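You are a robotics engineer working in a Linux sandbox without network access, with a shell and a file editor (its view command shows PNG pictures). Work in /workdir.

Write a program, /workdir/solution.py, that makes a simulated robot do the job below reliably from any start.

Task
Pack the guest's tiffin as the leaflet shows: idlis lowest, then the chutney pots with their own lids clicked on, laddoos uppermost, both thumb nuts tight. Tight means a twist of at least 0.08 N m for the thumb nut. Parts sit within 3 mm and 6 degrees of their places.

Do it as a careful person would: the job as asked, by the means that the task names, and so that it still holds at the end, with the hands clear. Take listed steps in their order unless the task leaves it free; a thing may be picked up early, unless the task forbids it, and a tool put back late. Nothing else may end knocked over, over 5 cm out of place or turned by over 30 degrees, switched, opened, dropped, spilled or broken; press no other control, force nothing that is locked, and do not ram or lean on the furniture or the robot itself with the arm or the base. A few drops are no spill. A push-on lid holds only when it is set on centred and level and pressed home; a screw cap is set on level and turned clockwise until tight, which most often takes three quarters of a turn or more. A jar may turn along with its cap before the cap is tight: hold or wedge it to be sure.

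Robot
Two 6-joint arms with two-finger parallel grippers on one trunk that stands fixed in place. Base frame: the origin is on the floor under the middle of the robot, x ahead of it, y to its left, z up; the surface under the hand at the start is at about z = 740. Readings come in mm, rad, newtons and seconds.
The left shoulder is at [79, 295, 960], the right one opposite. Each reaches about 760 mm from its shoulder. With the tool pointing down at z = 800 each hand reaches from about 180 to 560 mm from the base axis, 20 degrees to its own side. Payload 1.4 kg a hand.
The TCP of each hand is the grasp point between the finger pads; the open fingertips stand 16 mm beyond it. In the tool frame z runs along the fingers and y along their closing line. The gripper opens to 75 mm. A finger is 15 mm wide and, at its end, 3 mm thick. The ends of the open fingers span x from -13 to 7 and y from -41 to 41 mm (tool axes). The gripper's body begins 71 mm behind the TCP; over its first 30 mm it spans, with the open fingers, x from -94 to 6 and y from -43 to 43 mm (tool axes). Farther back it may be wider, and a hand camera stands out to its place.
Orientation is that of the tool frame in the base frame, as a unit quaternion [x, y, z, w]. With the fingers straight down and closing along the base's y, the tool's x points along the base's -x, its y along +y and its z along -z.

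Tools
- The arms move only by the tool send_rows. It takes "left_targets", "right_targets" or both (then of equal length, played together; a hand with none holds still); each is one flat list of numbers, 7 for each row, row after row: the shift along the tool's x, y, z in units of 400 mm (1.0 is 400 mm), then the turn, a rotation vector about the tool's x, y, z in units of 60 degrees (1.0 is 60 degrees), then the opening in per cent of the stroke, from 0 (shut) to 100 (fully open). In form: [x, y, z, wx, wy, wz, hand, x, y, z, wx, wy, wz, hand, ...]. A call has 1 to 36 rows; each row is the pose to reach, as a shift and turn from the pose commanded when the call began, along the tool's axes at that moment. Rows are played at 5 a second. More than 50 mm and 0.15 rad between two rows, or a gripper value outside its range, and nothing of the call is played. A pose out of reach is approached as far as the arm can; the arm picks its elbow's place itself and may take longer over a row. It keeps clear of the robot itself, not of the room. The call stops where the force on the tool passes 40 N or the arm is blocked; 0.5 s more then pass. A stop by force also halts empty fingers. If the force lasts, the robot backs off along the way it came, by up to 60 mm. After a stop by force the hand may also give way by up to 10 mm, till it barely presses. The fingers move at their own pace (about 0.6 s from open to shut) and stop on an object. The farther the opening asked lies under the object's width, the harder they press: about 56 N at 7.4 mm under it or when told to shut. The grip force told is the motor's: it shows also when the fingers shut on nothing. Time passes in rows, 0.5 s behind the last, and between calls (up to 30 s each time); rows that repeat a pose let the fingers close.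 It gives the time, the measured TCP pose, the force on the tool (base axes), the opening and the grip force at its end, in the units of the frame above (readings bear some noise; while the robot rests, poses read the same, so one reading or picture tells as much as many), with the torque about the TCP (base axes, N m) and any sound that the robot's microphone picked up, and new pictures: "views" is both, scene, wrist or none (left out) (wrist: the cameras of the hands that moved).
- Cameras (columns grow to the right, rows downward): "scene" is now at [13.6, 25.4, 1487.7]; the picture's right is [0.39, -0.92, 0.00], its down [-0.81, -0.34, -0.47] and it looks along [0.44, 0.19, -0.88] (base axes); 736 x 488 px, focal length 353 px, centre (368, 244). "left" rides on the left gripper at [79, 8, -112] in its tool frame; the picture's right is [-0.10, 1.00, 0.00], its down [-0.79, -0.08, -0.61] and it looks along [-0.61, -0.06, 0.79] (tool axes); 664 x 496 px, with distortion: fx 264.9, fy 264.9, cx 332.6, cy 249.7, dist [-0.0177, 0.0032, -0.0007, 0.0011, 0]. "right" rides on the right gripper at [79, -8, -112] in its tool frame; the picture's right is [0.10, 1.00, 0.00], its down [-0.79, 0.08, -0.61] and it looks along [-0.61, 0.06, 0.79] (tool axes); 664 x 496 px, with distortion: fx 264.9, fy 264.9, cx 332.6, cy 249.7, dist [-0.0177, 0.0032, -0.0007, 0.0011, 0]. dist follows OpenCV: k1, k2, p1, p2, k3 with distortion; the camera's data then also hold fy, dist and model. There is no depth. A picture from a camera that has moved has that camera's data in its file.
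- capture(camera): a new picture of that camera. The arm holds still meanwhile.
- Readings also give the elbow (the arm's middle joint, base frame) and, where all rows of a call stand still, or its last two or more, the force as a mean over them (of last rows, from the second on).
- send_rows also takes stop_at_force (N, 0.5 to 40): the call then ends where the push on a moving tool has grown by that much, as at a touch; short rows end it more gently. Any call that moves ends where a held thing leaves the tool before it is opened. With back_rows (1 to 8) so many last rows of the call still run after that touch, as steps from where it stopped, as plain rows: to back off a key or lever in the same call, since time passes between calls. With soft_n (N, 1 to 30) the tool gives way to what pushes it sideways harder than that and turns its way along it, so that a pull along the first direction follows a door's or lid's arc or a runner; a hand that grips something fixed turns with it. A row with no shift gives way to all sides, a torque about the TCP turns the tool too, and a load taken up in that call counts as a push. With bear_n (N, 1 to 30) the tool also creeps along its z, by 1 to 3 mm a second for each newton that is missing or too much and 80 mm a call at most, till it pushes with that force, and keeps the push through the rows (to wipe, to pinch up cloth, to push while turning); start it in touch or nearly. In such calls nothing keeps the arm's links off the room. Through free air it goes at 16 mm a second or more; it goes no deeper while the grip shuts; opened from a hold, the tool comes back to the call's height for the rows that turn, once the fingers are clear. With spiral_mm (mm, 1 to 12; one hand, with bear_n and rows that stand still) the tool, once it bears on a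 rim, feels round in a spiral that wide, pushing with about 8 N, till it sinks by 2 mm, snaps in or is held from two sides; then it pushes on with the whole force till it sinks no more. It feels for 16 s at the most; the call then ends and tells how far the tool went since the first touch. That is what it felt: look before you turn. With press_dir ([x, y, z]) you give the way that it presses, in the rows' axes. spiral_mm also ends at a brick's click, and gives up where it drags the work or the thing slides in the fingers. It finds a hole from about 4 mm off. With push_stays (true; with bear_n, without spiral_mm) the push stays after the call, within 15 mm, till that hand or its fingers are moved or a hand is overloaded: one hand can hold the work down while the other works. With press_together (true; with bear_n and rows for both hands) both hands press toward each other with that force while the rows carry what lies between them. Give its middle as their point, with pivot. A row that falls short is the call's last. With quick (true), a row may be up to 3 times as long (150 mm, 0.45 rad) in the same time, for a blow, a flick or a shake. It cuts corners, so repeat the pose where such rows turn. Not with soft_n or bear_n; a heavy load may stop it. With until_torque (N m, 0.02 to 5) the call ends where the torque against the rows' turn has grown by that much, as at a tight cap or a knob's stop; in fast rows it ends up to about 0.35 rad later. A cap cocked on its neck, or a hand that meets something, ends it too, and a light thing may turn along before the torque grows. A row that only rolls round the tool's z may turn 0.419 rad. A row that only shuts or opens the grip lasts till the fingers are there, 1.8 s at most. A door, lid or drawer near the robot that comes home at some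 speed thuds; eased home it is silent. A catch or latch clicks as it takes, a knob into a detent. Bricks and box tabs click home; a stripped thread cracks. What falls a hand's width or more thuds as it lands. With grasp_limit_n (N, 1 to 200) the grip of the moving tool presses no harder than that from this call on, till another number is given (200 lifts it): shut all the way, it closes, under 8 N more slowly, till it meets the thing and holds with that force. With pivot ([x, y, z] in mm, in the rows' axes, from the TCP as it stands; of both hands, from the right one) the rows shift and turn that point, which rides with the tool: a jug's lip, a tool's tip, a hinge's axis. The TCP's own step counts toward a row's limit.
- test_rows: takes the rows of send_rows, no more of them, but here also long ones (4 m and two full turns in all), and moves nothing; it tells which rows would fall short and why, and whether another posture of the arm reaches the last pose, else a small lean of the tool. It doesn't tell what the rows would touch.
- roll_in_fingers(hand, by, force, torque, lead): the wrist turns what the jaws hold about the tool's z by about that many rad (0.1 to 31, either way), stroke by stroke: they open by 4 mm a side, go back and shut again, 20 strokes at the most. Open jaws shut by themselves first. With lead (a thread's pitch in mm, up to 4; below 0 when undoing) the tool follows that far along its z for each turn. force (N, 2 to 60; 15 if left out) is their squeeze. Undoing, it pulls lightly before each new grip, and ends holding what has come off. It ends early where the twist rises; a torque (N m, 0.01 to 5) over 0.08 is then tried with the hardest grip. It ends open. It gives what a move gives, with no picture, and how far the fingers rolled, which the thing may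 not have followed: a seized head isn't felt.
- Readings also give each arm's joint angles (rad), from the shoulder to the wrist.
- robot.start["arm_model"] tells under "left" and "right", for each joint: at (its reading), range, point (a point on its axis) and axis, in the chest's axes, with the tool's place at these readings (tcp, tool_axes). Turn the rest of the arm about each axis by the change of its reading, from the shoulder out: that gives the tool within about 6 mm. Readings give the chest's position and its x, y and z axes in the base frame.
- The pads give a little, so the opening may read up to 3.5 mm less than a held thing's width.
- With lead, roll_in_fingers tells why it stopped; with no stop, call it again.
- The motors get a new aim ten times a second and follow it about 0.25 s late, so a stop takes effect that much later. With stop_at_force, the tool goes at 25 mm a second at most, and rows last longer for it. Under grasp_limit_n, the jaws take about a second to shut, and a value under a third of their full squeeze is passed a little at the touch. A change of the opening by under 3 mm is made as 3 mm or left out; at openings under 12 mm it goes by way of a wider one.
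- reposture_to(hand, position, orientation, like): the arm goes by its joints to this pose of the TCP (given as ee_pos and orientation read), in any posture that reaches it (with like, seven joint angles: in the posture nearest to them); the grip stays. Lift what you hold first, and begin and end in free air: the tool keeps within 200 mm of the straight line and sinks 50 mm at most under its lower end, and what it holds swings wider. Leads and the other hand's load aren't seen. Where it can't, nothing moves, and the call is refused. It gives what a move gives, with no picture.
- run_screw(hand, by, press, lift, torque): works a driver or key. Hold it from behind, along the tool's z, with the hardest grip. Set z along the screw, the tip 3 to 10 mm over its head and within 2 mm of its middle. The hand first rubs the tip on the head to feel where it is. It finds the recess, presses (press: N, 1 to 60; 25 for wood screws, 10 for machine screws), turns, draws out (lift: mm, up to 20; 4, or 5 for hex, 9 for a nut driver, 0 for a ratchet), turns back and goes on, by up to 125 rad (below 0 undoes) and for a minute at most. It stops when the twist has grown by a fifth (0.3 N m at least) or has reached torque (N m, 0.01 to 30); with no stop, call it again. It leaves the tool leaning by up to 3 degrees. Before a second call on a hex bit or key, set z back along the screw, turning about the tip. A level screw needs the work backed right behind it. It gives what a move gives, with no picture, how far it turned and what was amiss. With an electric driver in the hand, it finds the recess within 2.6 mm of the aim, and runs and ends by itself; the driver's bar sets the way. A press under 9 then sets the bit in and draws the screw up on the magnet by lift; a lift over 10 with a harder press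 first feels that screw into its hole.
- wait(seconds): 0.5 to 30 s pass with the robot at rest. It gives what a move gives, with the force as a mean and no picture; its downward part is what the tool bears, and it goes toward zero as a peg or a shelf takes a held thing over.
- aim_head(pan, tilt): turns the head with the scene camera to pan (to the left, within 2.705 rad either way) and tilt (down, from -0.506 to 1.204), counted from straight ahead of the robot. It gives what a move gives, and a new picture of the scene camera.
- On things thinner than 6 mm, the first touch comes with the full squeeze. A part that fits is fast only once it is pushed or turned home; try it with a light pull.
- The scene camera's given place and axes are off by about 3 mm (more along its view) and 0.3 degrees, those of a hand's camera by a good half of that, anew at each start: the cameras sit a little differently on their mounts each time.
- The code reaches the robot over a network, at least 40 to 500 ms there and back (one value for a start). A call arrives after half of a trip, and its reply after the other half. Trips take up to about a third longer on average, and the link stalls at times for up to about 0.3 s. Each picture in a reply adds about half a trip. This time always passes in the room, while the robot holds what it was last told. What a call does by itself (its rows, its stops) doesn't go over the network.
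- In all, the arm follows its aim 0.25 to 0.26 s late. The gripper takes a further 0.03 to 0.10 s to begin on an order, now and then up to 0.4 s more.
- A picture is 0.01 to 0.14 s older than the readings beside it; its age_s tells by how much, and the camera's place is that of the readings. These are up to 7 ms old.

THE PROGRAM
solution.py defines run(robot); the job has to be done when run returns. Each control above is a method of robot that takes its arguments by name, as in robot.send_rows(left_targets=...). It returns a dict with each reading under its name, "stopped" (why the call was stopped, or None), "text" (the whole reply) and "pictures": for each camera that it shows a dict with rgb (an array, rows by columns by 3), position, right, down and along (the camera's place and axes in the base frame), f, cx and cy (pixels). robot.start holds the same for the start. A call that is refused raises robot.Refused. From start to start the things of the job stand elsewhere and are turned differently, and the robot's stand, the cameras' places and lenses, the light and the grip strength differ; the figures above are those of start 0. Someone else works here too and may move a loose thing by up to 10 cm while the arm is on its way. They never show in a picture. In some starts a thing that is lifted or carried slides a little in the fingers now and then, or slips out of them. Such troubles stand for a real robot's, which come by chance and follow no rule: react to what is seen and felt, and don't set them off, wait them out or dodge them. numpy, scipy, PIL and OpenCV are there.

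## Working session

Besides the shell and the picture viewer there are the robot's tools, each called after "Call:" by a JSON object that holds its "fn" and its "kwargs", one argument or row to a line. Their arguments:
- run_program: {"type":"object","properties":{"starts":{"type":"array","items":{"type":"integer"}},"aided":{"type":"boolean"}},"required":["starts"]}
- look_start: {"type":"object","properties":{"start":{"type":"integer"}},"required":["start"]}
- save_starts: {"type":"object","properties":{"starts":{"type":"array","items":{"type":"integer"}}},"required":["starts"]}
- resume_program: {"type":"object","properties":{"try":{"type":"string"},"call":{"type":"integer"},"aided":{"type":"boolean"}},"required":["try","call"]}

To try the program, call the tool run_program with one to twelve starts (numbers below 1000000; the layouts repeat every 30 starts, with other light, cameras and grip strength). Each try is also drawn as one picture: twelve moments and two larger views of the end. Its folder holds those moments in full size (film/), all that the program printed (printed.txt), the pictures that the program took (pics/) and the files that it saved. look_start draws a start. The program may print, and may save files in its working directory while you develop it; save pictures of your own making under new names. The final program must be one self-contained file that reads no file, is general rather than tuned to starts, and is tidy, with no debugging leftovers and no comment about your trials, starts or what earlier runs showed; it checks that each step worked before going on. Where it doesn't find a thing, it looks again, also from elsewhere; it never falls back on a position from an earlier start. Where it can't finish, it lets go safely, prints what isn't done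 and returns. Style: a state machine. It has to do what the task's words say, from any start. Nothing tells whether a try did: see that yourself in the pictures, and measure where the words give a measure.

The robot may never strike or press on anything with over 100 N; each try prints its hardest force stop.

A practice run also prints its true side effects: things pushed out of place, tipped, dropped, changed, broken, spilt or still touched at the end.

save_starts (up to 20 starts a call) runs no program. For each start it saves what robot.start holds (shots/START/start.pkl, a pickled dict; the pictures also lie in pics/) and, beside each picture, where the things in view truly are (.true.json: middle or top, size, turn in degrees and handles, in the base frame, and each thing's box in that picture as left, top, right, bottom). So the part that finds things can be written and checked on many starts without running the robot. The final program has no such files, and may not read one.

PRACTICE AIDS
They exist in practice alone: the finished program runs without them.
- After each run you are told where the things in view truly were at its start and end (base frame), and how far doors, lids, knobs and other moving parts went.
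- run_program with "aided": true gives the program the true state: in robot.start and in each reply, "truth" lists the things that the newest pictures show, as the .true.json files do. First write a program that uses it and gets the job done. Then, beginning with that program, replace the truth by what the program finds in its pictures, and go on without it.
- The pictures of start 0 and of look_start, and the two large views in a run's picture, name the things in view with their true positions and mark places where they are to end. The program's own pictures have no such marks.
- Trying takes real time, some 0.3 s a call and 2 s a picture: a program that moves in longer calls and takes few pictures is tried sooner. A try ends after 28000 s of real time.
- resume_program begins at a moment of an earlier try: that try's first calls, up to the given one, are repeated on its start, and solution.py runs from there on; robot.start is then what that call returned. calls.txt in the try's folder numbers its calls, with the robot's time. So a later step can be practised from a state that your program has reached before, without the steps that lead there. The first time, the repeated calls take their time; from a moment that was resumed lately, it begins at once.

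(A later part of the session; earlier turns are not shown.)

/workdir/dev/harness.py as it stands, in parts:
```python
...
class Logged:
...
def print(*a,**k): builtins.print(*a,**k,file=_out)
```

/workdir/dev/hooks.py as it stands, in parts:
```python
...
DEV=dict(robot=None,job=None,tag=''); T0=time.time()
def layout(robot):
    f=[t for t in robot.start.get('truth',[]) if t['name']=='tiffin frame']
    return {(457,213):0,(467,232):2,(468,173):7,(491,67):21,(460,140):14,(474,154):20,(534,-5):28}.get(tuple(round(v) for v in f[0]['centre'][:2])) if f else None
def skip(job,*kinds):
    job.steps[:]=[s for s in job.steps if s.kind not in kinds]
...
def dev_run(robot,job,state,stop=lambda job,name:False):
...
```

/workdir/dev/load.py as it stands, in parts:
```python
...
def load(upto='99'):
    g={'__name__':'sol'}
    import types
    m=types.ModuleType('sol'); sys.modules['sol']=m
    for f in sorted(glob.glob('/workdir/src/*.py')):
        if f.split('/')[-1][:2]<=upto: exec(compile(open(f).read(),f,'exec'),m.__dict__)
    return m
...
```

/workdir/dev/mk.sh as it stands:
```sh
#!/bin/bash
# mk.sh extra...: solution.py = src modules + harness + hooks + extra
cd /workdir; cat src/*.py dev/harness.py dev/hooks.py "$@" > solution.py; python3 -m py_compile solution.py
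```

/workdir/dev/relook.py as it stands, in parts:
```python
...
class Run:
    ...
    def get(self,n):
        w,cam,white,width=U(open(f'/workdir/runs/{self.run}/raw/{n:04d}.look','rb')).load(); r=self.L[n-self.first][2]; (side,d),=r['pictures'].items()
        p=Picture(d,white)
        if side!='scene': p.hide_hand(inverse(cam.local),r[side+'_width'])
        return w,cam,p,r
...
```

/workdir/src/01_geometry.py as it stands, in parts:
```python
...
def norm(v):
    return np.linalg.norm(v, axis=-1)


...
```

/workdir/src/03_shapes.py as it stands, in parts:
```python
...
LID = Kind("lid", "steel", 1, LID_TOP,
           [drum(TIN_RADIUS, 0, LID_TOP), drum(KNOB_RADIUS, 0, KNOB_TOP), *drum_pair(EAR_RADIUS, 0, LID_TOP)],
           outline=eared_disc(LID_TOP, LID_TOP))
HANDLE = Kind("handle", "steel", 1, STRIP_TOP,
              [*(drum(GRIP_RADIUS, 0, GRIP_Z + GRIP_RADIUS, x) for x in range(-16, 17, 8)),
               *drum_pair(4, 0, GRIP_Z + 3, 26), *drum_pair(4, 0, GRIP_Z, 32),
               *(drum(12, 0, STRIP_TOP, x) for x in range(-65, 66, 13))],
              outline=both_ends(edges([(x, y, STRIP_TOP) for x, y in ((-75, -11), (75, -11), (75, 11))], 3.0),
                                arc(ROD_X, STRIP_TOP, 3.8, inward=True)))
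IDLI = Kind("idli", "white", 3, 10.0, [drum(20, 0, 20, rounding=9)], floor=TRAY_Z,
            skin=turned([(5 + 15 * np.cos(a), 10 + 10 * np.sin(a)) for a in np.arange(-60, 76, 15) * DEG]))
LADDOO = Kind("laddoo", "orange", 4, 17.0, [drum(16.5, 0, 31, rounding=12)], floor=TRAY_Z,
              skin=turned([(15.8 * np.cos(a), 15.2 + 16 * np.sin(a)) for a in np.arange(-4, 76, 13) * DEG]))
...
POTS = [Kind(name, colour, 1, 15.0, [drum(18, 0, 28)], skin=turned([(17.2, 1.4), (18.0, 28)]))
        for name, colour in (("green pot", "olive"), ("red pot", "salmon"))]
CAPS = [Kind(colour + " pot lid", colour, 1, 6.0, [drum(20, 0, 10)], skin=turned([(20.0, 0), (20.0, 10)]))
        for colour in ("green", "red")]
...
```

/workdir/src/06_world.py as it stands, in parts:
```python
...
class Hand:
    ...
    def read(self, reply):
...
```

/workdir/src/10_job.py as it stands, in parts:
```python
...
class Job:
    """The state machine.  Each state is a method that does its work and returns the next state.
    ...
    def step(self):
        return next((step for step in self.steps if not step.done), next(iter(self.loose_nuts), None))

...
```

```bash
cd /workdir && cat src/08_arm.py src/07_planning.py | head -330
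```

```text
# ------------------------------------------------------------------ moving

class Setback(Exception):
    """A step did not go as planned."""


class Arm(Hand):
    """Moves one hand to true poses, and keeps the estimate up to date while it does."""

    MOST_ROWS = 36
    STRAY_PACE = 0.014      # rad a row: the readings cannot follow a faster change of the elbow's error
    USUAL_LAG = spread(0.4, 0.4, 2.0, 2.2)
    STIFFNESS = np.array([80, 80, 80, 10, 10, 10]) * 1e3    # of the joints, N mm per rad

    def __init__(self, robot, world, side):
        super().__init__(world, robot.start, side)
        self.robot, self.reply = robot, robot.start
        self.command = self.chain.tool
        self.opening = STROKE
        self.load = None
        self.parked = False

    def pose(self):
        return self.tool.pose()

    def take(self, reply):
        self.reply = reply
        self.read(reply)
        if reply["stopped"] or "out of reach" in reply["text"]:
            self.command = self.linkage.reading
        return reply

    def play(self, commands, opening=None, **options):
        """Sends commanded poses as rows, up to the first stop."""
        self.parked = False
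        self.opening = self.opening if opening is None else float(np.clip(opening, 0, STROKE))
        path = [self.command]
        for command in commands:
            twist = twist_between(path[-1], command)
            count = int(max(norm(twist[3:]) / 45, norm(twist[:3]) / 0.14)) + 1
            path += [blend(path[-1], command, (k + 1) / count) for k in range(count)]
        for first in range(1, len(path), self.MOST_ROWS):
            rows, origin = [], inverse(self.command)
            for self.command in path[first:first + self.MOST_ROWS]:
                step = origin @ self.command
                rows += [*step[:3, 3] / 400, *rotvec(step[:3, :3]) / (60 * DEG), 100 * self.opening / STROKE]
            reply = self.take(self.robot.send_rows(**{self.side + "_targets": [float(v) for v in rows]}, **options))
            if reply["stopped"]:
                break
        return self.reply

    def reading_for(self, true):
        return self.linkage.reading_for(true @ inverse(self.tool.local))

    def lag(self):
        """How far the command is ahead of the tool, beyond what the load calls for."""
        return twist_between(self.burdened(self.linkage.reading), self.command)

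    def travel(self, legs, stride=28.0, lead=np.zeros(6), **options):
        """Follows legs of true poses, easing in and out of each, with the command ahead by the twist `lead`."""
        commands = []
        for leg in legs:
            steps = np.array([twist_between(a, b) for a, b in itertools.pairwise(leg)])
            way = np.r_[0, np.cumsum(np.max([norm(steps[:, 3:]), 300 * norm(steps[:, :3]),
                                             stride * np.abs(np.diff(self.linkage.straying(leg))) / self.STRAY_PACE], axis=0))]
            if way[-1] < 0.5:
                continue
            count = int(way[-1] / stride + 2.5)
            speeds = np.minimum(np.minimum(np.arange(count), np.arange(count)[::-1]) + 1, 3)
            for station in np.interp(np.cumsum(speeds) / speeds.sum() * way[-1], way, np.arange(len(leg))):
                index = min(int(station), len(leg) - 2)
                true = nudged(leg[index], steps[index] * (station - index))
                commands.append(nudged(self.burdened(self.reading_for(true)), lead))
        return self.play(commands + commands[-1:], **options) if commands else self.reply

    def slide(self, goal, stride=6.0, **options):
        """Goes straight and slowly to a pose nearby."""
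        lead = np.clip(0.5 * self.lag(), -self.USUAL_LAG, self.USUAL_LAG)
        lead[5] = np.clip(goal[2, 3] - self.pose()[2, 3], -self.USUAL_LAG[5], self.USUAL_LAG[5])
        return self.travel([straight(self.pose(), goal, 10.0)], stride, lead, **options)

    def miss(self, goal, marks):
        """How far points on the tool lie from where they would at the goal, sideways counting most."""
        return norm((carry(self.pose(), marks) - carry(goal, marks)) * [1, 1, 0.5]).max()

    def settle(self, goal, marks, tolerance=0.5, tries=5):
        """Works off the lag of the soft joints, unless something holds the hand back."""
        for _ in range(tries):
            if self.miss(goal, marks) < tolerance or self.lag()[3:] @ unit(goal[:3, 3] - self.pose()[:3, 3]) > 9:
                break
            twist = 0.7 * twist_between(self.pose(), goal)
            twist *= min(1.0, 6.0 / max(norm(twist[3:]), 100 * norm(twist[:3])))
            self.play([nudged(self.command, twist * share) for share in (0.5, 1.0, 1.0)])
        return self.miss(goal, marks)

    def jiggle(self, radius):
        """Circles the load, bearing down a little, so that it drops into what it has caught on."""
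        middle = shifted(self.command, -1.5 * UP)
        self.play([shifted(middle, radius * heading(a * DEG)) for a in range(0, 361, 30)] + [middle, middle])

    def shape(self):
        return Shape(self, max(self.width, self.opening), self.load)

    def go(self, goal):
        """Goes to a pose by a way that is clear of everything."""
        legs = plan_route(self, Clutter(self.world), self.pose(), goal, self.shape())
        if legs is None:
            raise Setback("no clear way for the %s hand" % self.side)
        if self.travel(legs)["stopped"]:
            raise Setback("the %s hand was stopped: %s" % (self.side, self.reply["stopped"]))

    def set_fingers(self, opening, force=200, rows=2):
        return self.play([self.command] * rows, opening, grasp_limit_n=force)

    def bearing(self, start, force, point):
        """The command that makes the soft joints bear down on a point of the tool where `start` holds them."""
        q = self.chain.solve(start)
        if np.isnan(q).any():
            return start
        _, points, axes = self.chain.frames(q)
        moments = np.sum(np.cross(carry(start, point) - points, -force * UP) * axes, axis=1)
        return self.chain.forward(q + moments / self.STIFFNESS)

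    def burdened(self, command, share=1.0):
        """The same for holding up the load."""
        if self.load is None:
            return command
        return self.bearing(command, -share * GRIPS[self.load.kind].weight, self.load.local[:3, 3])

    def look(self, least=SURE):
        """Takes a picture and learns from it; gives the things that it shows."""
        picture = self.picture(self.play([self.command], views="wrist"))
        found = self.world.follow(picture, self.camera)
        if self.calibrated:
            found.update(self.world.discover(picture, self.camera, self.world.unaccounted(), least))
        for tin in [thing for thing in found if thing.kind is TIN and isinstance(thing.parent, Thing)]:
            found.update(self.world.rummage(picture, self.camera, tin))
        return found

    def inspect(self, thing):
        """Looks down on a thing from close above; tells whether it was seen."""
        view = plan_view_of(self, Clutter(self.world), carry(thing.pose(), thing.kind.height * UP))
        if view is not None:
            self.go(view)
        return thing in self.look()

    def rise(self):
        """Goes straight up until the hand and its load are clear of all around them."""
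        clutter, shape = Clutter(self.world), self.shape()
        ways = np.array([shifted(self.pose(), height * UP) for height in range(20, 220, 20)])
        ways = ways[np.cumprod(np.isfinite(strain(self, ways[None]))) > 0]
        if len(ways):
            self.slide(next((T for T in ways[1:] if clutter.gap_at(T, shape) > 15), ways[-1]), 10)

    def lower_and_open(self):
        """Lets the load go on whatever is under it."""
        self.slide(shifted(self.pose(), (TABLE_Z - self.load.pose()[2, 3]) * UP), stop_at_force=8)
        self.load = None
        self.set_fingers(self.width + 10, rows=3)
        self.rise()

    def park(self):
        """Goes high up, out of the other arm's way and the head's view."""
        if not self.parked:
            self.go(pose(tool_axes(0, 80 * DEG), self.chain.base * [1, 1, 0] + [330, 0, 1270]))
            self.parked = True


# ------------------------------------------------------------------ planning

LEEWAY = 0.05           # rad that joints keep from their limits
PITCHES = np.array([0, 8, 16, 24, 32, 39, 45, 51]) * DEG
STEEP_VIEW = 32 * DEG   # the pitch up to which the hand's camera sees into the tiffin
HOVER = 45.0            # way of the fingers from the first look to the grasp
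ELBOW_ROOM = 30.0       # that the frame keeps from other things
SNUG = 4                # by which the fingers open around a thing inside a tin
ROD_ROOM = 2.0          # more than from other things, as the hand cannot slide off a rod's end
BRUSHING = -1.5         # the least gap at which a finger still gets by
NUT_PLAY = 9            # by which the fingers open between two strokes
WRIST_OFFSET = 44.0     # of the roll axis from the fingertips
# The robot keeps the corners of the gripper's body and the camera ahead of its stand or above it.
CORNERS = np.array([[x, y, -62, 1] for x in (-94, 6) for y in (-43, 43)] + [[98, 0, -120, 1], [98, 0, -94, 1]], float)
KEEP_AHEAD, KEEP_ABOVE = 164.0, 945.0


@dataclass
class Grip:
    """How a kind of part is taken."""
    height: float       # of the pinch above the part's foot
    depth: float        # of the fingertips below the pinch
    width: float        # of the part between the fingers
    gap: float          # how much wider the fingers come
    force: float
    weight: float = 0.2
    inset: float = 7.0  # of the pinch from the fingers' straight edge
    give: float = 0.0   # how far it may be set down out of level and still settle
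    early: float = 0.0  # how far above its place in a tin it is let go


GRIPS = {FRAME: Grip(ROD_TOP - 28, 12, 6, 24, 200, weight=3.3), TIN: Grip(TIN_TOP - 12, 12, 3, 20, 200, weight=0.8),
         LID: Grip(KNOB_TOP - 8, 7, 2 * KNOB_RADIUS, 18, 50), HANDLE: Grip(GRIP_Z, 9, 2 * GRIP_RADIUS, 18, 50),
         IDLI: Grip(10.5, 4.5, 40, 12, 1.5, inset=4.5, give=17 * DEG, early=6),
         LADDOO: Grip(16, 4.5, 32, 12, 1.5, inset=5.5, give=9 * DEG, early=3),
         NUT: Grip(8, 5, 23, 14, 18), **{pot: Grip(21, 6, 36, 14, 14) for pot in POTS},
         **{cap: Grip(6.5, 4.5, 40, 14, 14) for cap in CAPS}}


# Where a fingertip can bear on a part to draw it along.
DRAG_POINTS = {LID: arc(0, LID_TOP, 40, spacing=10)[:, :3], HANDLE: np.array([[x, 0, STRIP_TOP] for x in (-52, 52)]),
               **{cap: arc(0, cap.height, 6)[:, :3] for cap in CAPS}}


def pinch_point(grip, pitch):
    """The point between the fingers at which they hold a part."""
    inset = grip.inset * (1 - 0.35 * pitch)
    return np.array([FINGER_X - inset, 0, FINGER_END - (grip.depth - inset * np.sin(pitch)) / np.cos(pitch)])


def grasps(kind):
    """Tool poses in a part's axes, by family; those of a family differ only by the part's symmetry."""
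    grip = GRIPS[kind]
    if kind is TIN:
        holds = [((TIN_RADIUS - 2) * heading(a), a + side * 90 * DEG)
                 for a in np.arange(60, 121, 10) * DEG for side in (1, -1)]
    elif kind is FRAME:
        holds = [(ROD_X * heading(0), side * a) for a in np.arange(70, 111, 20) * DEG for side in (1, -1)]
    else:
        holds = [(np.zeros(3), yaw) for yaw in (np.arange(0, 180, 15) * DEG if kind is LID else [0.0])]
    families = []
    for (point, yaw), pitch in itertools.product(holds, PITCHES):
        R = tool_axes(yaw, pitch)
        families.append(symmetries(kind) @ pose(R, point + grip.height * UP - R @ pinch_point(grip, pitch)))
    return np.array(families)


def symmetries(kind):
    step = 180 if kind.skin is None else 5 if kind.food else 10
    return np.array([pose(rot_z(a), np.zeros(3)) for a in np.arange(0, 360, step) * DEG])


def pinch_of(kind, grasp):
    """The point of a part (its own axes) at which a grasp pinches it."""
    return carry(grasp, pinch_point(GRIPS[kind], pitch_of(grasp)))


def pitch_of(tool):
    return np.arccos(np.clip(-tool[..., 2, 2], -1, 1))


class Clutter:
    """All that a hand has to stay clear of."""

    FAR = 25.0

    def __init__(self, world, without=()):
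        self.room = world.room
        drums = []
        for thing in world.things:
            if thing not in without and not thing.held:
                nudge = 1.5 if thing.kind.food and not thing.loose else 0.0     # which does packed food no harm
                for x, bore, radius, low, high, rounding in thing.kind.drums:
                    foot = carry(thing.pose(), [x, 0, 0])
                    drums.append([*foot[:2], bore, radius - nudge, foot[2] + low, foot[2] + high, rounding])
        self.drums = np.array(drums).reshape(-1, 7)
        self.rods = np.array([[x, y, z] for x, y, _, radius, low, high, _ in drums if radius == ROD_RADIUS
                              for z in np.arange(high - ROD_RADIUS, low, -4)])

    def gap(self, points, table=TABLE_Z):
        """The least distance from these points to anything."""
        least = min(self.FAR, points[:, 2].min() - table, self.room.gaps(points).min())
        points = points[points[:, 2] < self.drums[:, 5].max(initial=0) + self.FAR]
        if not len(points):
            return least
        low, high = points.min(axis=0) - self.FAR, points.max(axis=0) + self.FAR
        reach = self.drums[:, 3:4]
        near = np.all((self.drums[:, :2] + reach > low[:2]) & (self.drums[:, :2] - reach < high[:2]), axis=1)
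        for x, y, bore, radius, foot, top, rounding in self.drums[near & (self.drums[:, 5] > low[2])]:
            px, py, pz = points[points[:, 2] < top + least].T
            if len(px):
                r = np.hypot(px - x, py - y)
                side = np.maximum(r - radius, bore - r) + rounding
                up = np.maximum(pz - top, foot - pz) + rounding
                outside = np.hypot(np.maximum(side, 0), np.maximum(up, 0))
                least = min(least, (outside + np.minimum(np.maximum(side, up), 0)).min() - rounding)
        return least

    def gap_at(self, tool, shape, table=TABLE_Z, enough=-np.inf):
        """The same for an arm at a pose.  The rods are so thin that they could pass between its points."""
        gap = shape.distances(tool, self.rods).min() - ROD_RADIUS - ROD_ROOM if len(self.rods) else self.FAR
        return gap if gap < enough else min(gap, self.gap(carry(tool, shape.points), table))

    def gap_along(self, poses, shape, table=TABLE_Z, enough=-np.inf):
        least = self.FAR
        for T in poses:
            least = min(least, self.gap_at(T, shape, table, enough))
            if least < enough:
                break
        return least


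def straight(start, end, spacing):
    twist = twist_between(start, end)
    count = int(max(norm(twist[3:]), 100 * norm(twist[:3])) / spacing) + 1
    return np.array([nudged(start, twist * k / count) for k in range(count + 1)])


def strain(hand, poses):
    """The cost of working near the arm's limits at these poses; endless beyond them."""
    leeway = hand.chain.leeway(hand.linkage.postures(poses)).min(axis=(0, 1))
    x, _, z, _ = np.moveaxis(poses @ CORNERS.T, -2, 0)
    room = np.minimum(np.maximum(x - KEEP_AHEAD, z - KEEP_ABOVE), 4 * (z - TABLE_Z - 7)).min(axis=(0, -1))
    cost = 3 * np.clip(1 - leeway / 0.25, 0, 1) ** 2 + 15 * np.clip(1 - room / 32, 0, 1) ** 2
    return np.where((leeway > LEEWAY) & (room > 0), cost, np.inf)


def crowding(gap):
    """The cost of passing something at this distance."""
    return np.inf if gap < BRUSHING else 12 * np.exp(-gap / 2.5)


def cheapest(costs, extra):
    """The least of costs[i] + extra(i) with its index; extra is dear to work out and never negative."""
    best = (np.inf, None)
    for i in np.argsort(costs):
        if costs[i] >= best[0] - 0.2:
            break
        best = min(best, (costs[i] + extra(i), i), key=lambda pair: pair[0])
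    return best
```

```bash
cd /workdir && cat src/08_arm.py src/07_planning.py | tail -n +331
```

```text
def hover_over(tools, loose):
    """Where the fingers start their way in: along themselves, but straight down into the tiffin."""
    hovers = tools.copy()
    hovers[..., :3, 3] += 10 * UP - HOVER * (tools[..., :3, 2] if loose else -UP)
    return hovers


def best_pick(hand, clutter, thing, tools):
    """Of these tool poses, the best to come in to and to lift a thing from: cost and index."""
    grip, hovers = GRIPS[thing.kind], hover_over(tools, thing.loose)
    shape, tops = Shape(hand, grip.width + (grip.gap if thing.loose else SNUG)), hovers.copy()
    if not thing.loose:
        tops[:, 2, 3] = tools[:, 2, 3] + rise_over(clutter, thing.pose())
    costs = strain(hand, np.array([tools, tops]))
    for other, failed in thing.failed_grasps:
        if other is hand:
            costs += 6 * (np.abs(tools[:, :3] - failed[:3]) / [0.3, 0.3, 0.3, 15] < 1).all(axis=(1, 2))
    return cheapest(costs, lambda i: crowding(clutter.gap_along(straight(tools[i], hovers[i], 20), shape, TABLE_Z - 8, BRUSHING)))


def best_place(hand, clutter, kind, tools, rise, extra=0.0):
    """Of these tool poses, the best to come straight down to from `rise` above: cost and index."""
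    tops = tools.copy()
    tops[:, 2, 3] += rise
    shape = Shape(hand, GRIPS[kind].width + SNUG)
    return cheapest(strain(hand, np.array([tools, tops])) + extra,
                    lambda i: crowding(clutter.gap_at(tools[i], shape, TABLE_Z - 8, BRUSHING)))


def rise_over(clutter, place):
    """How far over its place a part must be to be clear of all around it."""
    near = norm(clutter.drums[:, :2] - place[:2, 3]) - clutter.drums[:, 3] < 100
    return max(clutter.drums[near, 5].max(initial=TABLE_Z) + 14 - place[2, 3], 30.0)


def leanings(kind):
    """Turns about the closing line by which a part may be set down out of level."""
    leans = np.arange(-16, 17, 4) * DEG
    return leans[np.abs(leans) <= GRIPS[kind].give]


def leaned(tools, lean, foot):
    """Tool poses turned along the closing line about a part's foot (tool axes), on which it will rock back."""
    R = rot([0, -lean, 0])
    return tools @ pose(R, foot - R @ foot)


def plan_place(hand, clutter, kind, place, in_hand):
    """Cost and the part's pose for letting it go at `place` as it sits in the hand."""
    packing = place[2, 3] > TRAY_Z + 0.5
    level = shifted(place, packing * GRIPS[kind].early * UP) @ symmetries(kind) @ inverse(in_hand)
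    tools = np.concatenate([leaned(level, lean, in_hand[:3, 3]) for lean in leanings(kind)])
    extra = np.repeat(np.abs(leanings(kind)) / (5 * DEG), len(level))
    extra += packing * np.maximum(pitch_of(tools) - STEEP_VIEW, 0) / (2 * DEG)
    cost, index = best_place(hand, clutter, kind, tools, rise_over(clutter, place), extra)
    return cost, None if index is None else tools[index] @ in_hand


class Transfer:
    """How one hand can best bring one of some like things to a place."""

    def __init__(self, hand, world, things, place):
        kind, before, after = things[0].kind, Clutter(world), Clutter(world, without=things)
        families = grasps(kind)
        self.hand, self.slants = hand, pitch_of(families[:, 0]) / (20 * DEG)
        self.placing = functools.cache(lambda i: plan_place(hand, after, kind, place, inverse(families[i][0]))[0])
        picks = {}

        def both_ends_cost(i):
            picks[i] = min(((*best_pick(hand, before, thing, thing.pose() @ families[i]), thing) for thing in things),
                           key=lambda pick: pick[0])
            return picks[i][0] + self.placing(i) if np.isfinite(picks[i][0]) else np.inf

        self.cost, best = cheapest(self.slants, both_ends_cost)
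        self.thing = self.grasp = None      # the grasp is the tool's pose in the thing's axes
        if np.isfinite(self.cost):
            self.thing, self.grasp = picks[best][2], families[best][picks[best][1]]

    def ideal_cost(self):
        """The cost if the thing lay where this hand could take it as it likes."""
        return cheapest(self.slants, self.placing)[0]


def lifted(hand, T, height):
    """T raised to a height, and drawn toward the shoulder as far as the arm's reach demands."""
    inward = np.r_[hand.chain.base[:2] - T[:2, 3], 0]
    poses = np.array([shifted(T, max(height - T[2, 3], 0) * UP + share * inward) for share in np.arange(0, 0.6, 0.02)])
    reached = np.isfinite(strain(hand, poses[None]))
    return poses[np.argmax(reached)] if reached.any() else None


def swing(hand, start, end, spacing=12.0):
    """The tool's way between two poses when all joints turn evenly."""
    first, last = hand.chain.solve(np.array([start, end]))
    count = int(max(norm(end[:3, 3] - start[:3, 3]), 150 * np.abs(last - first).max()) / spacing) + 1
    return np.array([start] + [hand.chain.forward(first + (last - first) * k / count) for k in range(1, count)] + [end])


def plan_route(hand, clutter, start, goal, shape):
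    """Legs from start to goal, as low as they are clear; None if there is no way."""
    ends = min(clutter.gap_at(T, shape) for T in (start, goal))
    best, best_gap = None, 3.0
    for height in (0, 830, 870, 910, 935, 955, 985, 1020, 1060):
        stops = [start, lifted(hand, start, height), lifted(hand, goal, height), goal]
        if any(stop is None for stop in stops) or np.isnan(hand.chain.solve(np.array(stops))).any():
            continue
        legs = [straight(*stops[:2], 12.0), swing(hand, *stops[1:3]), straight(*stops[2:], 12.0)]
        upright = min(clutter.gap_along(leg[1:-1], shape) for leg in legs[::2])
        gap = min(clutter.gap_along(legs[1], shape, enough=best_gap), upright + max(8, 18 - ends))
        if gap > best_gap and upright > min(ends, 3.0) - 3.0:
            best, best_gap = legs, gap
        if best_gap >= 17:
            break
    return best


def plan_view_of(hand, clutter, point):
    """A pose from which the hand's camera looks steeply down on a point."""
    poses, costs = [], []
    for yaw, pitch, way in itertools.product(np.arange(0, 360, 20) * DEG, PITCHES[:4], (170, 210, 250, 290, 330)):
        R, slant = tool_axes(yaw, pitch), pitch + 12 * DEG
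        eye = point + way * (np.cos(slant) * UP - np.sin(slant) * heading(yaw))
        poses.append(pose(R, eye - R @ hand.camera.local[:3, 3]))
        costs.append(pitch / (10 * DEG) + way / 80 + norm(twist_between(hand.pose(), poses[-1])[:3]))
    cost, index = cheapest(costs + strain(hand, np.array([poses])), lambda i: crowding(clutter.gap_at(poses[i], hand.shape()) - 10))
    return poses[index] if np.isfinite(cost) else None


def astride(yaw, pitch):
    """The tool's pose for turning a nut whose foot is at the origin."""
    R, grip = tool_axes(yaw, pitch), GRIPS[NUT]
    return pose(R, grip.height * UP - R @ pinch_point(grip, pitch))


def plan_stroke(hand, clutter, seat):
    """The longest clockwise row of such poses by which a hand can turn a nut down to its seat."""
    shape, strokes = Shape(hand, GRIPS[NUT].width + NUT_PLAY), [[]]
    for pitch in PITCHES[:4]:
        tools = [astride(yaw, pitch) for yaw in np.arange(360, 0, -10) * DEG]
        placed = np.array([[shifted(tool, seat + height * UP) for tool in tools] for height in (0, 25)])
        clear = [cost < 2.5 and clutter.gap_at(tool, shape) > 2.5 for tool, cost in zip(placed[0], strain(hand, placed))]
        strokes += [[tool for tool, _ in run] for free, run in itertools.groupby(zip(2 * tools, 2 * clear), lambda pair: pair[1]) if free]
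    return max(strokes, key=len)


def table_spots(xs, ys, yaws, floors=(TABLE_Z,)):
    return np.array([pose(rot_z(yaw), at) for *at, yaw in itertools.product(xs, ys, floors, yaws)])


def spot_gaps(world, thing, spots):
    """For each spot, how far a thing set down there lies within the bare table, and from each other thing."""
    rim = thing.kind.bulk[thing.kind.bulk[:, 2] == 0]
    points = rim @ spots[:, :3, :3].transpose(0, 2, 1) + spots[:, None, :3, 3]
    gaps = {}
    for other in world.things:
        if other is not thing and not other.held:
            gaps[other] = np.min([norm(spots[:, :2, 3] + x * spots[:, :2, 0] - carry(other.pose(), [at, 0, 0])[:2]) - radius - reach
                                  for x, _, radius, *_ in thing.kind.drums for at, _, reach, *_ in other.kind.drums], axis=0)
    return world.room.free(points).min(axis=1), gaps


def remoteness(hands, spots):
    """The cost of working at these spots with all of these hands."""
    way = np.max([norm(spots[:, :2, 3] - hand.chain.base[:2]) for hand in hands], axis=0)
    return np.maximum(way - 400, 0) / 12 + np.maximum(310 - spots[:, 0, 3], 0) / 8


def plan_drag(hand, world, thing):
    """Cost, tool pose (in the thing's axes) and new spot for drawing a flat thing toward the middle."""
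    placed, clutter, best = thing.pose(), Clutter(world, [thing]), (np.inf, None, None)
    toward = np.r_[400, hand.chain.base[1] / 2] - placed[:2, 3]
    spots = np.array([shifted(placed, way * heading(np.arctan2(*toward[::-1]) + turn * DEG))
                      for way in (70, 40) for turn in (0, 25, -25, 50, -50)])
    free, gaps = spot_gaps(world, thing, spots)
    for spot in spots[np.min([free, *gaps.values()], axis=0) > 8][:1]:
        shift = spot[:3, 3] - placed[:3, 3]
        touches = carry(placed, DRAG_POINTS.get(thing.kind, np.zeros((0, 3))))
        for touch in touches[np.argsort(-touches @ shift)[:1]]:
            rolls = np.array([rot_z(roll * DEG) for roll in (0, 45, -45, 90, -90)])
            tools = np.array([pose(R, touch + 3 * np.sin(pitch) * UP - R @ SHUT_TIP) for yaw in np.arange(0, 360, 15) * DEG
                              for pitch in PITCHES[2:] for R in tool_axes(yaw, pitch) @ rolls])
            ways = np.array([[shifted(tool, by) for tool in tools] for by in (0 * UP, 35 * UP, shift)])
            cost, index = cheapest(strain(hand, ways) + pitch_of(tools) / (20 * DEG), lambda i: crowding(min(
                clutter.gap_along(ways[:, i], Shape(hand, 0), TABLE_Z - 4), Clutter(world).gap_at(tools[i], Shape(hand, 0), 0) + 6)))
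            if np.isfinite(cost):
                best = cost, inverse(placed) @ tools[index], spot
    return best


def plan_backdrop(hand, world, over):
    """A pose near `over` at which the hand's camera has the load against the bare table."""
    tools = np.array([shifted(over, way * heading(a * DEG)) for way in (110, 150) for a in range(0, 360, 20)])
    ends = tools @ hand.load.local @ np.array([[x, 0, 0, 1] for x in (-ROD_X, 0, ROD_X)]).T
    eyes = (tools @ hand.camera.local)[:, :, 3:]
    clutter = Clutter(world)

    def covered(i):
        rays = (ends[i] - eyes[i])[:3].T
        behind = [ends[i, :3].T + rays * share * (TABLE_Z + 15 - ends[i, 2, :, None]) / rays[:, 2:] for share in (0.3, 0.6, 1.0)]
        return 0.3 * (clutter.FAR - clutter.gap(np.vstack(behind), 0)) + crowding(clutter.gap_at(tools[i], hand.shape()) - 8)

    cost, index = cheapest(strain(hand, tools[None]), covered)
    return tools[index] if np.isfinite(cost) else None


# Between the rods and the wall of the lowest tin there is but one way for the hand to each idli's place (frame's axes).
TIGHT_WAYS = np.array([[pose(tool_axes(yaw * DEG, -8 * DEG), IDLI_RING * heading(angle * DEG) + z * UP) for z in (30, 200)]
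                       for angle, yaw in ((210, 45), (330, 135), (90, 270))])


def plan_stand(world, hands, frame):
    """Where the frame is to stand so that both hands reach all of it, and the things in the way there."""
    spots = np.concatenate([frame.pose() @ symmetries(FRAME),
                            table_spots(range(270, 460, 10), range(-120, 180, 10), np.arange(0, 360, 15) * DEG)])
    free, gaps = spot_gaps(world, frame, spots)
    cost = remoteness(hands, spots) + 1e3 * (free < 6)
    for x in (ROD_X + WRIST_OFFSET, -ROD_X - WRIST_OFFSET):
        cost += 3 * np.min([remoteness([hand], spots @ pose(np.eye(3), [x, 0, 0])) for hand in hands], axis=0)
    for way in TIGHT_WAYS:
        cost += np.min([np.full(len(spots), 30), *(strain(hand, spots @ way[:, None]) + 2 * (hand.side == "left") for hand in hands)], axis=0)
    cost[2:] += 2
    for other, gap in gaps.items():
        fixed = other.kind.food or other.kind is TIN
        cost += np.where(gap < ELBOW_ROOM, 1e3 if fixed else 5.0, 3 * np.clip((65 - gap) / (65 - ELBOW_ROOM), 0, 1) ** 2)
    best = np.argmin(cost)
    return spots[best], [other for other, gap in gaps.items() if gap[best] < ELBOW_ROOM]


def plan_aside(world, hands, thing, stand):
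    """Free spots, best first, where these hands can take a thing up again with the fingers straight down."""
    yaws = np.arange(0, 180, 45 if thing.kind.skin is None else 180) * DEG
    spots = table_spots(range(250, 560, 15), range(-420, 430, 15), yaws, {TABLE_Z, thing.kind.floor})
    free, gaps = spot_gaps(world, thing, spots)
    gap = np.min([*gaps.values(), norm(spots[:, :2, 3] - stand[:2, 3]) - FRAME.radius - thing.kind.radius - 25], axis=0)
    cost = remoteness(hands, spots) + 1e3 * (free < 10) + 1e3 * (gap < 20) + np.maximum(55 - gap, 0) / 6
    cost += 10 * (spots[:, 2, 3] != thing.kind.floor)
    return [spots[i] for i in np.argsort(cost)[:40:8] if cost[i] < 1e3]
```

```bash
cd /workdir && python3 - <<'E'
import json,glob
for s in range(30):
    f=glob.glob('shots/%d/pics/*scene*.true.json'%s)
    if not f: print(s,'none'); continue
    d=json.load(open(f[0]))
    T=d if isinstance(d,list) else d.get('things',d)
    fr=[t for t in T if t['name']=='tiffin frame']
    print(s, fr[0].get('centre') if fr else None, fr[0].get('yaw') if fr else None)
E
cat dev/sm.sh; cat dev/x4.py; ls runs | tail -20; df -h /workdir | tail -1
```

```text
0 [457.0, 213.0, 823.0] -178.0
1 [508.0, 150.0, 823.0] -151.0
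2 [467.0, 232.0, 823.0] 118.0
3 [435.0, 156.0, 823.0] -81.0
4 [458.0, 129.0, 823.0] 93.0
5 [468.0, 86.0, 823.0] 98.0
6 [480.0, 104.0, 823.0] 93.0
7 [468.0, 173.0, 823.0] 58.0
8 [478.0, 124.0, 823.0] -9.0
9 [564.0, 114.0, 823.0] 89.0
10 [527.0, 169.0, 823.0] -141.0
11 [475.0, 99.0, 823.0] -178.0
12 [475.0, 140.0, 823.0] -90.0
13 [398.0, 170.0, 823.0] -91.0
14 [460.0, 140.0, 823.0] -92.0
15 [444.0, 85.0, 823.0] -84.0
16 [415.0, 172.0, 823.0] 91.0
17 [524.0, 80.0, 823.0] 164.0
18 [377.0, 207.0, 823.0] 5.0
19 [460.0, 124.0, 823.0] 119.0
20 [474.0, 154.0, 823.0] -90.0
21 [491.0, 67.0, 823.0] -100.0
22 [487.0, 2.0, 823.0] 85.0
23 [552.0, 132.0, 823.0] 117.0
24 [375.0, 240.0, 823.0] -90.0
25 [425.0, 240.0, 823.0] -90.0
26 [503.0, 164.0, 823.0] -7.0
27 [505.0, 156.0, 823.0] 64.0
28 [534.0, -5.0, 823.0] 169.0
29 [488.0, 124.0, 823.0] -88.0
#!/bin/bash
# compact summary of runs
for r in "$@"; do echo "--- $r"; grep -E "==|Setback|RESULT|STOP|plan|END|Error|heard|Not done|out of reach" /workdir/runs/$r/out.txt | awk '
/== choose/{next} /== (fetch|put_in|check|set_aside)/{n=$1; next}
/   plan/{ $1=""; sub(/ yaw.*pitch/," p"); sub(/ to .*/,""); gsub(/\.[0-9]* /," "); printf "\n%s%s", n, $0; next}
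/RESULT/{ sub(/.*tilt/,"t"); printf " -> %s", $0; next}
{printf "\n   %s", $0}' | sed 's/  */ /g'; echo; done
def find_state(robot):
    clock=robot.start['clock']; tcp=np.array(robot.start['left_ee_pos']); best=[]
    for run,call in RESUME:
        r=pickle.load(open(f'/workdir/runs/{run}/log.pkl','rb'))
        try: first=int(open(f'/workdir/runs/{run}/first.txt').read())
        except OSError: first=0
        r=r[call-first][2]; best.append((abs(r['clock']-clock)/3+norm(tcp-r['left_ee_pos'])+norm(np.array(robot.start['right_ee_pos'])-r['right_ee_pos']),run,call))
    _,run,call=min(best); open('first.txt','w').write(str(call))
    return resume(robot,glob.glob(f'/workdir/runs/{run}/state_{call:04d}*')[0])
RESUME=[('021_start7',25),('021_start0',25)]
def run(robot):
    robot,job=find_state(robot); DEV.update(robot=robot,job=job)
    try:
        for arm in job.arms:
            job.use(arm); sw=(-25 if arm.side=='left' else 25)*DEG
            def at(r): return pose(tool_axes(sw,10*DEG),arm.chain.base*[1,1,0]+r*heading(sw)+1000*UP)
            rs=np.arange(300,600,0.5); b=arm.chain.solve(np.array([at(r) for r in rs]))[:,2]-0.24
            def P(bend): return at(rs[np.nanargmin(abs(b-bend))])
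            arm.go(P(1.3)); arm.look()
            def visit(bend,rows,pics):
                s=arm.command; arm.play([blend(s,P(bend),(k+1)/rows) for k in range(rows)],views='wrist')
                for k in range(pics): arm.play([arm.command],views='wrist')
                print(robot.n,arm.side,bend)
            visit(1.3,2,1)
            for bend in (1.1,0.9,0.75,0.6,0.5,0.4,0.3,0.2): visit(bend,3,2)
            visit(0.9,3,4); visit(0.3,3,4); visit(0.9,20,2); visit(0.3,20,2); visit(0.6,3,3); visit(1.3,3,3)
    except Exception: print(traceback.format_exc())
    robot.save()
020_start2
021_start0
021_start20
021_start21
021_start7
022_start7
023_start0
024_start1
024_start10
024_start14
024_start19
024_start22
024_start23
024_start26
024_start29
025_start0
025_start19
025_start20
025_start22
025_start7
/dev/vda        252G  6.2G   75G   8% /
```

```bash
cd /workdir && python3 - <<'E'
import json,glob,re
L={}
for s in range(30):
    d=json.load(open(glob.glob('shots/%d/pics/*scene*.true.json'%s)[0]))
    T=d if isinstance(d,list) else d.get('things',d)
    L[s]=[round(v) for v in [t for t in T if t['name']=='tiffin frame'][0]['centre'][:2]]
src=open('dev/hooks.py').read()
old=src[src.index('def layout(robot):'):src.index('def skip(')]
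new='''LAYOUTS=%s
def layout(robot):
    f=[t for t in robot.start.get('truth',[]) if t['name']=='tiffin frame']
    return min(LAYOUTS,key=lambda s:norm(np.array(LAYOUTS[s])-f[0]['centre'][:2])) if f else None
'''%L
open('dev/hooks.py','w').write(src.replace(old,new))
E
cat > dev/x7.py <<'E'
MAXREC=3
def run(robot):
    robot=Logged(robot); job=Job(robot); count=[0]; L=layout(robot)
    mode='late' if L in (20,14,19,22,0,7) else 'food' if L in (1,10,23,26) else 'pots'
    print('layout',L,mode)
    if mode=='late': skip(job,IDLI,LADDOO,*POTS,*CAPS)
    if mode=='food': skip(job,*POTS,*CAPS)
    if mode=='pots': skip(job,IDLI,LADDOO)
    def stop(job,name):
        count[0]+=name=='recover'
        if job.step and name=='choose' and job.step.kind is {'food':LID,'pots':HANDLE}.get(mode): return True
        return count[0]>MAXREC or (name=='search' and job.step.setbacks>2) or robot.n>750
    dev_run(robot,job,job.survey,stop)
E
dev/mk.sh dev/x7.py
```

```text
(no output)
```

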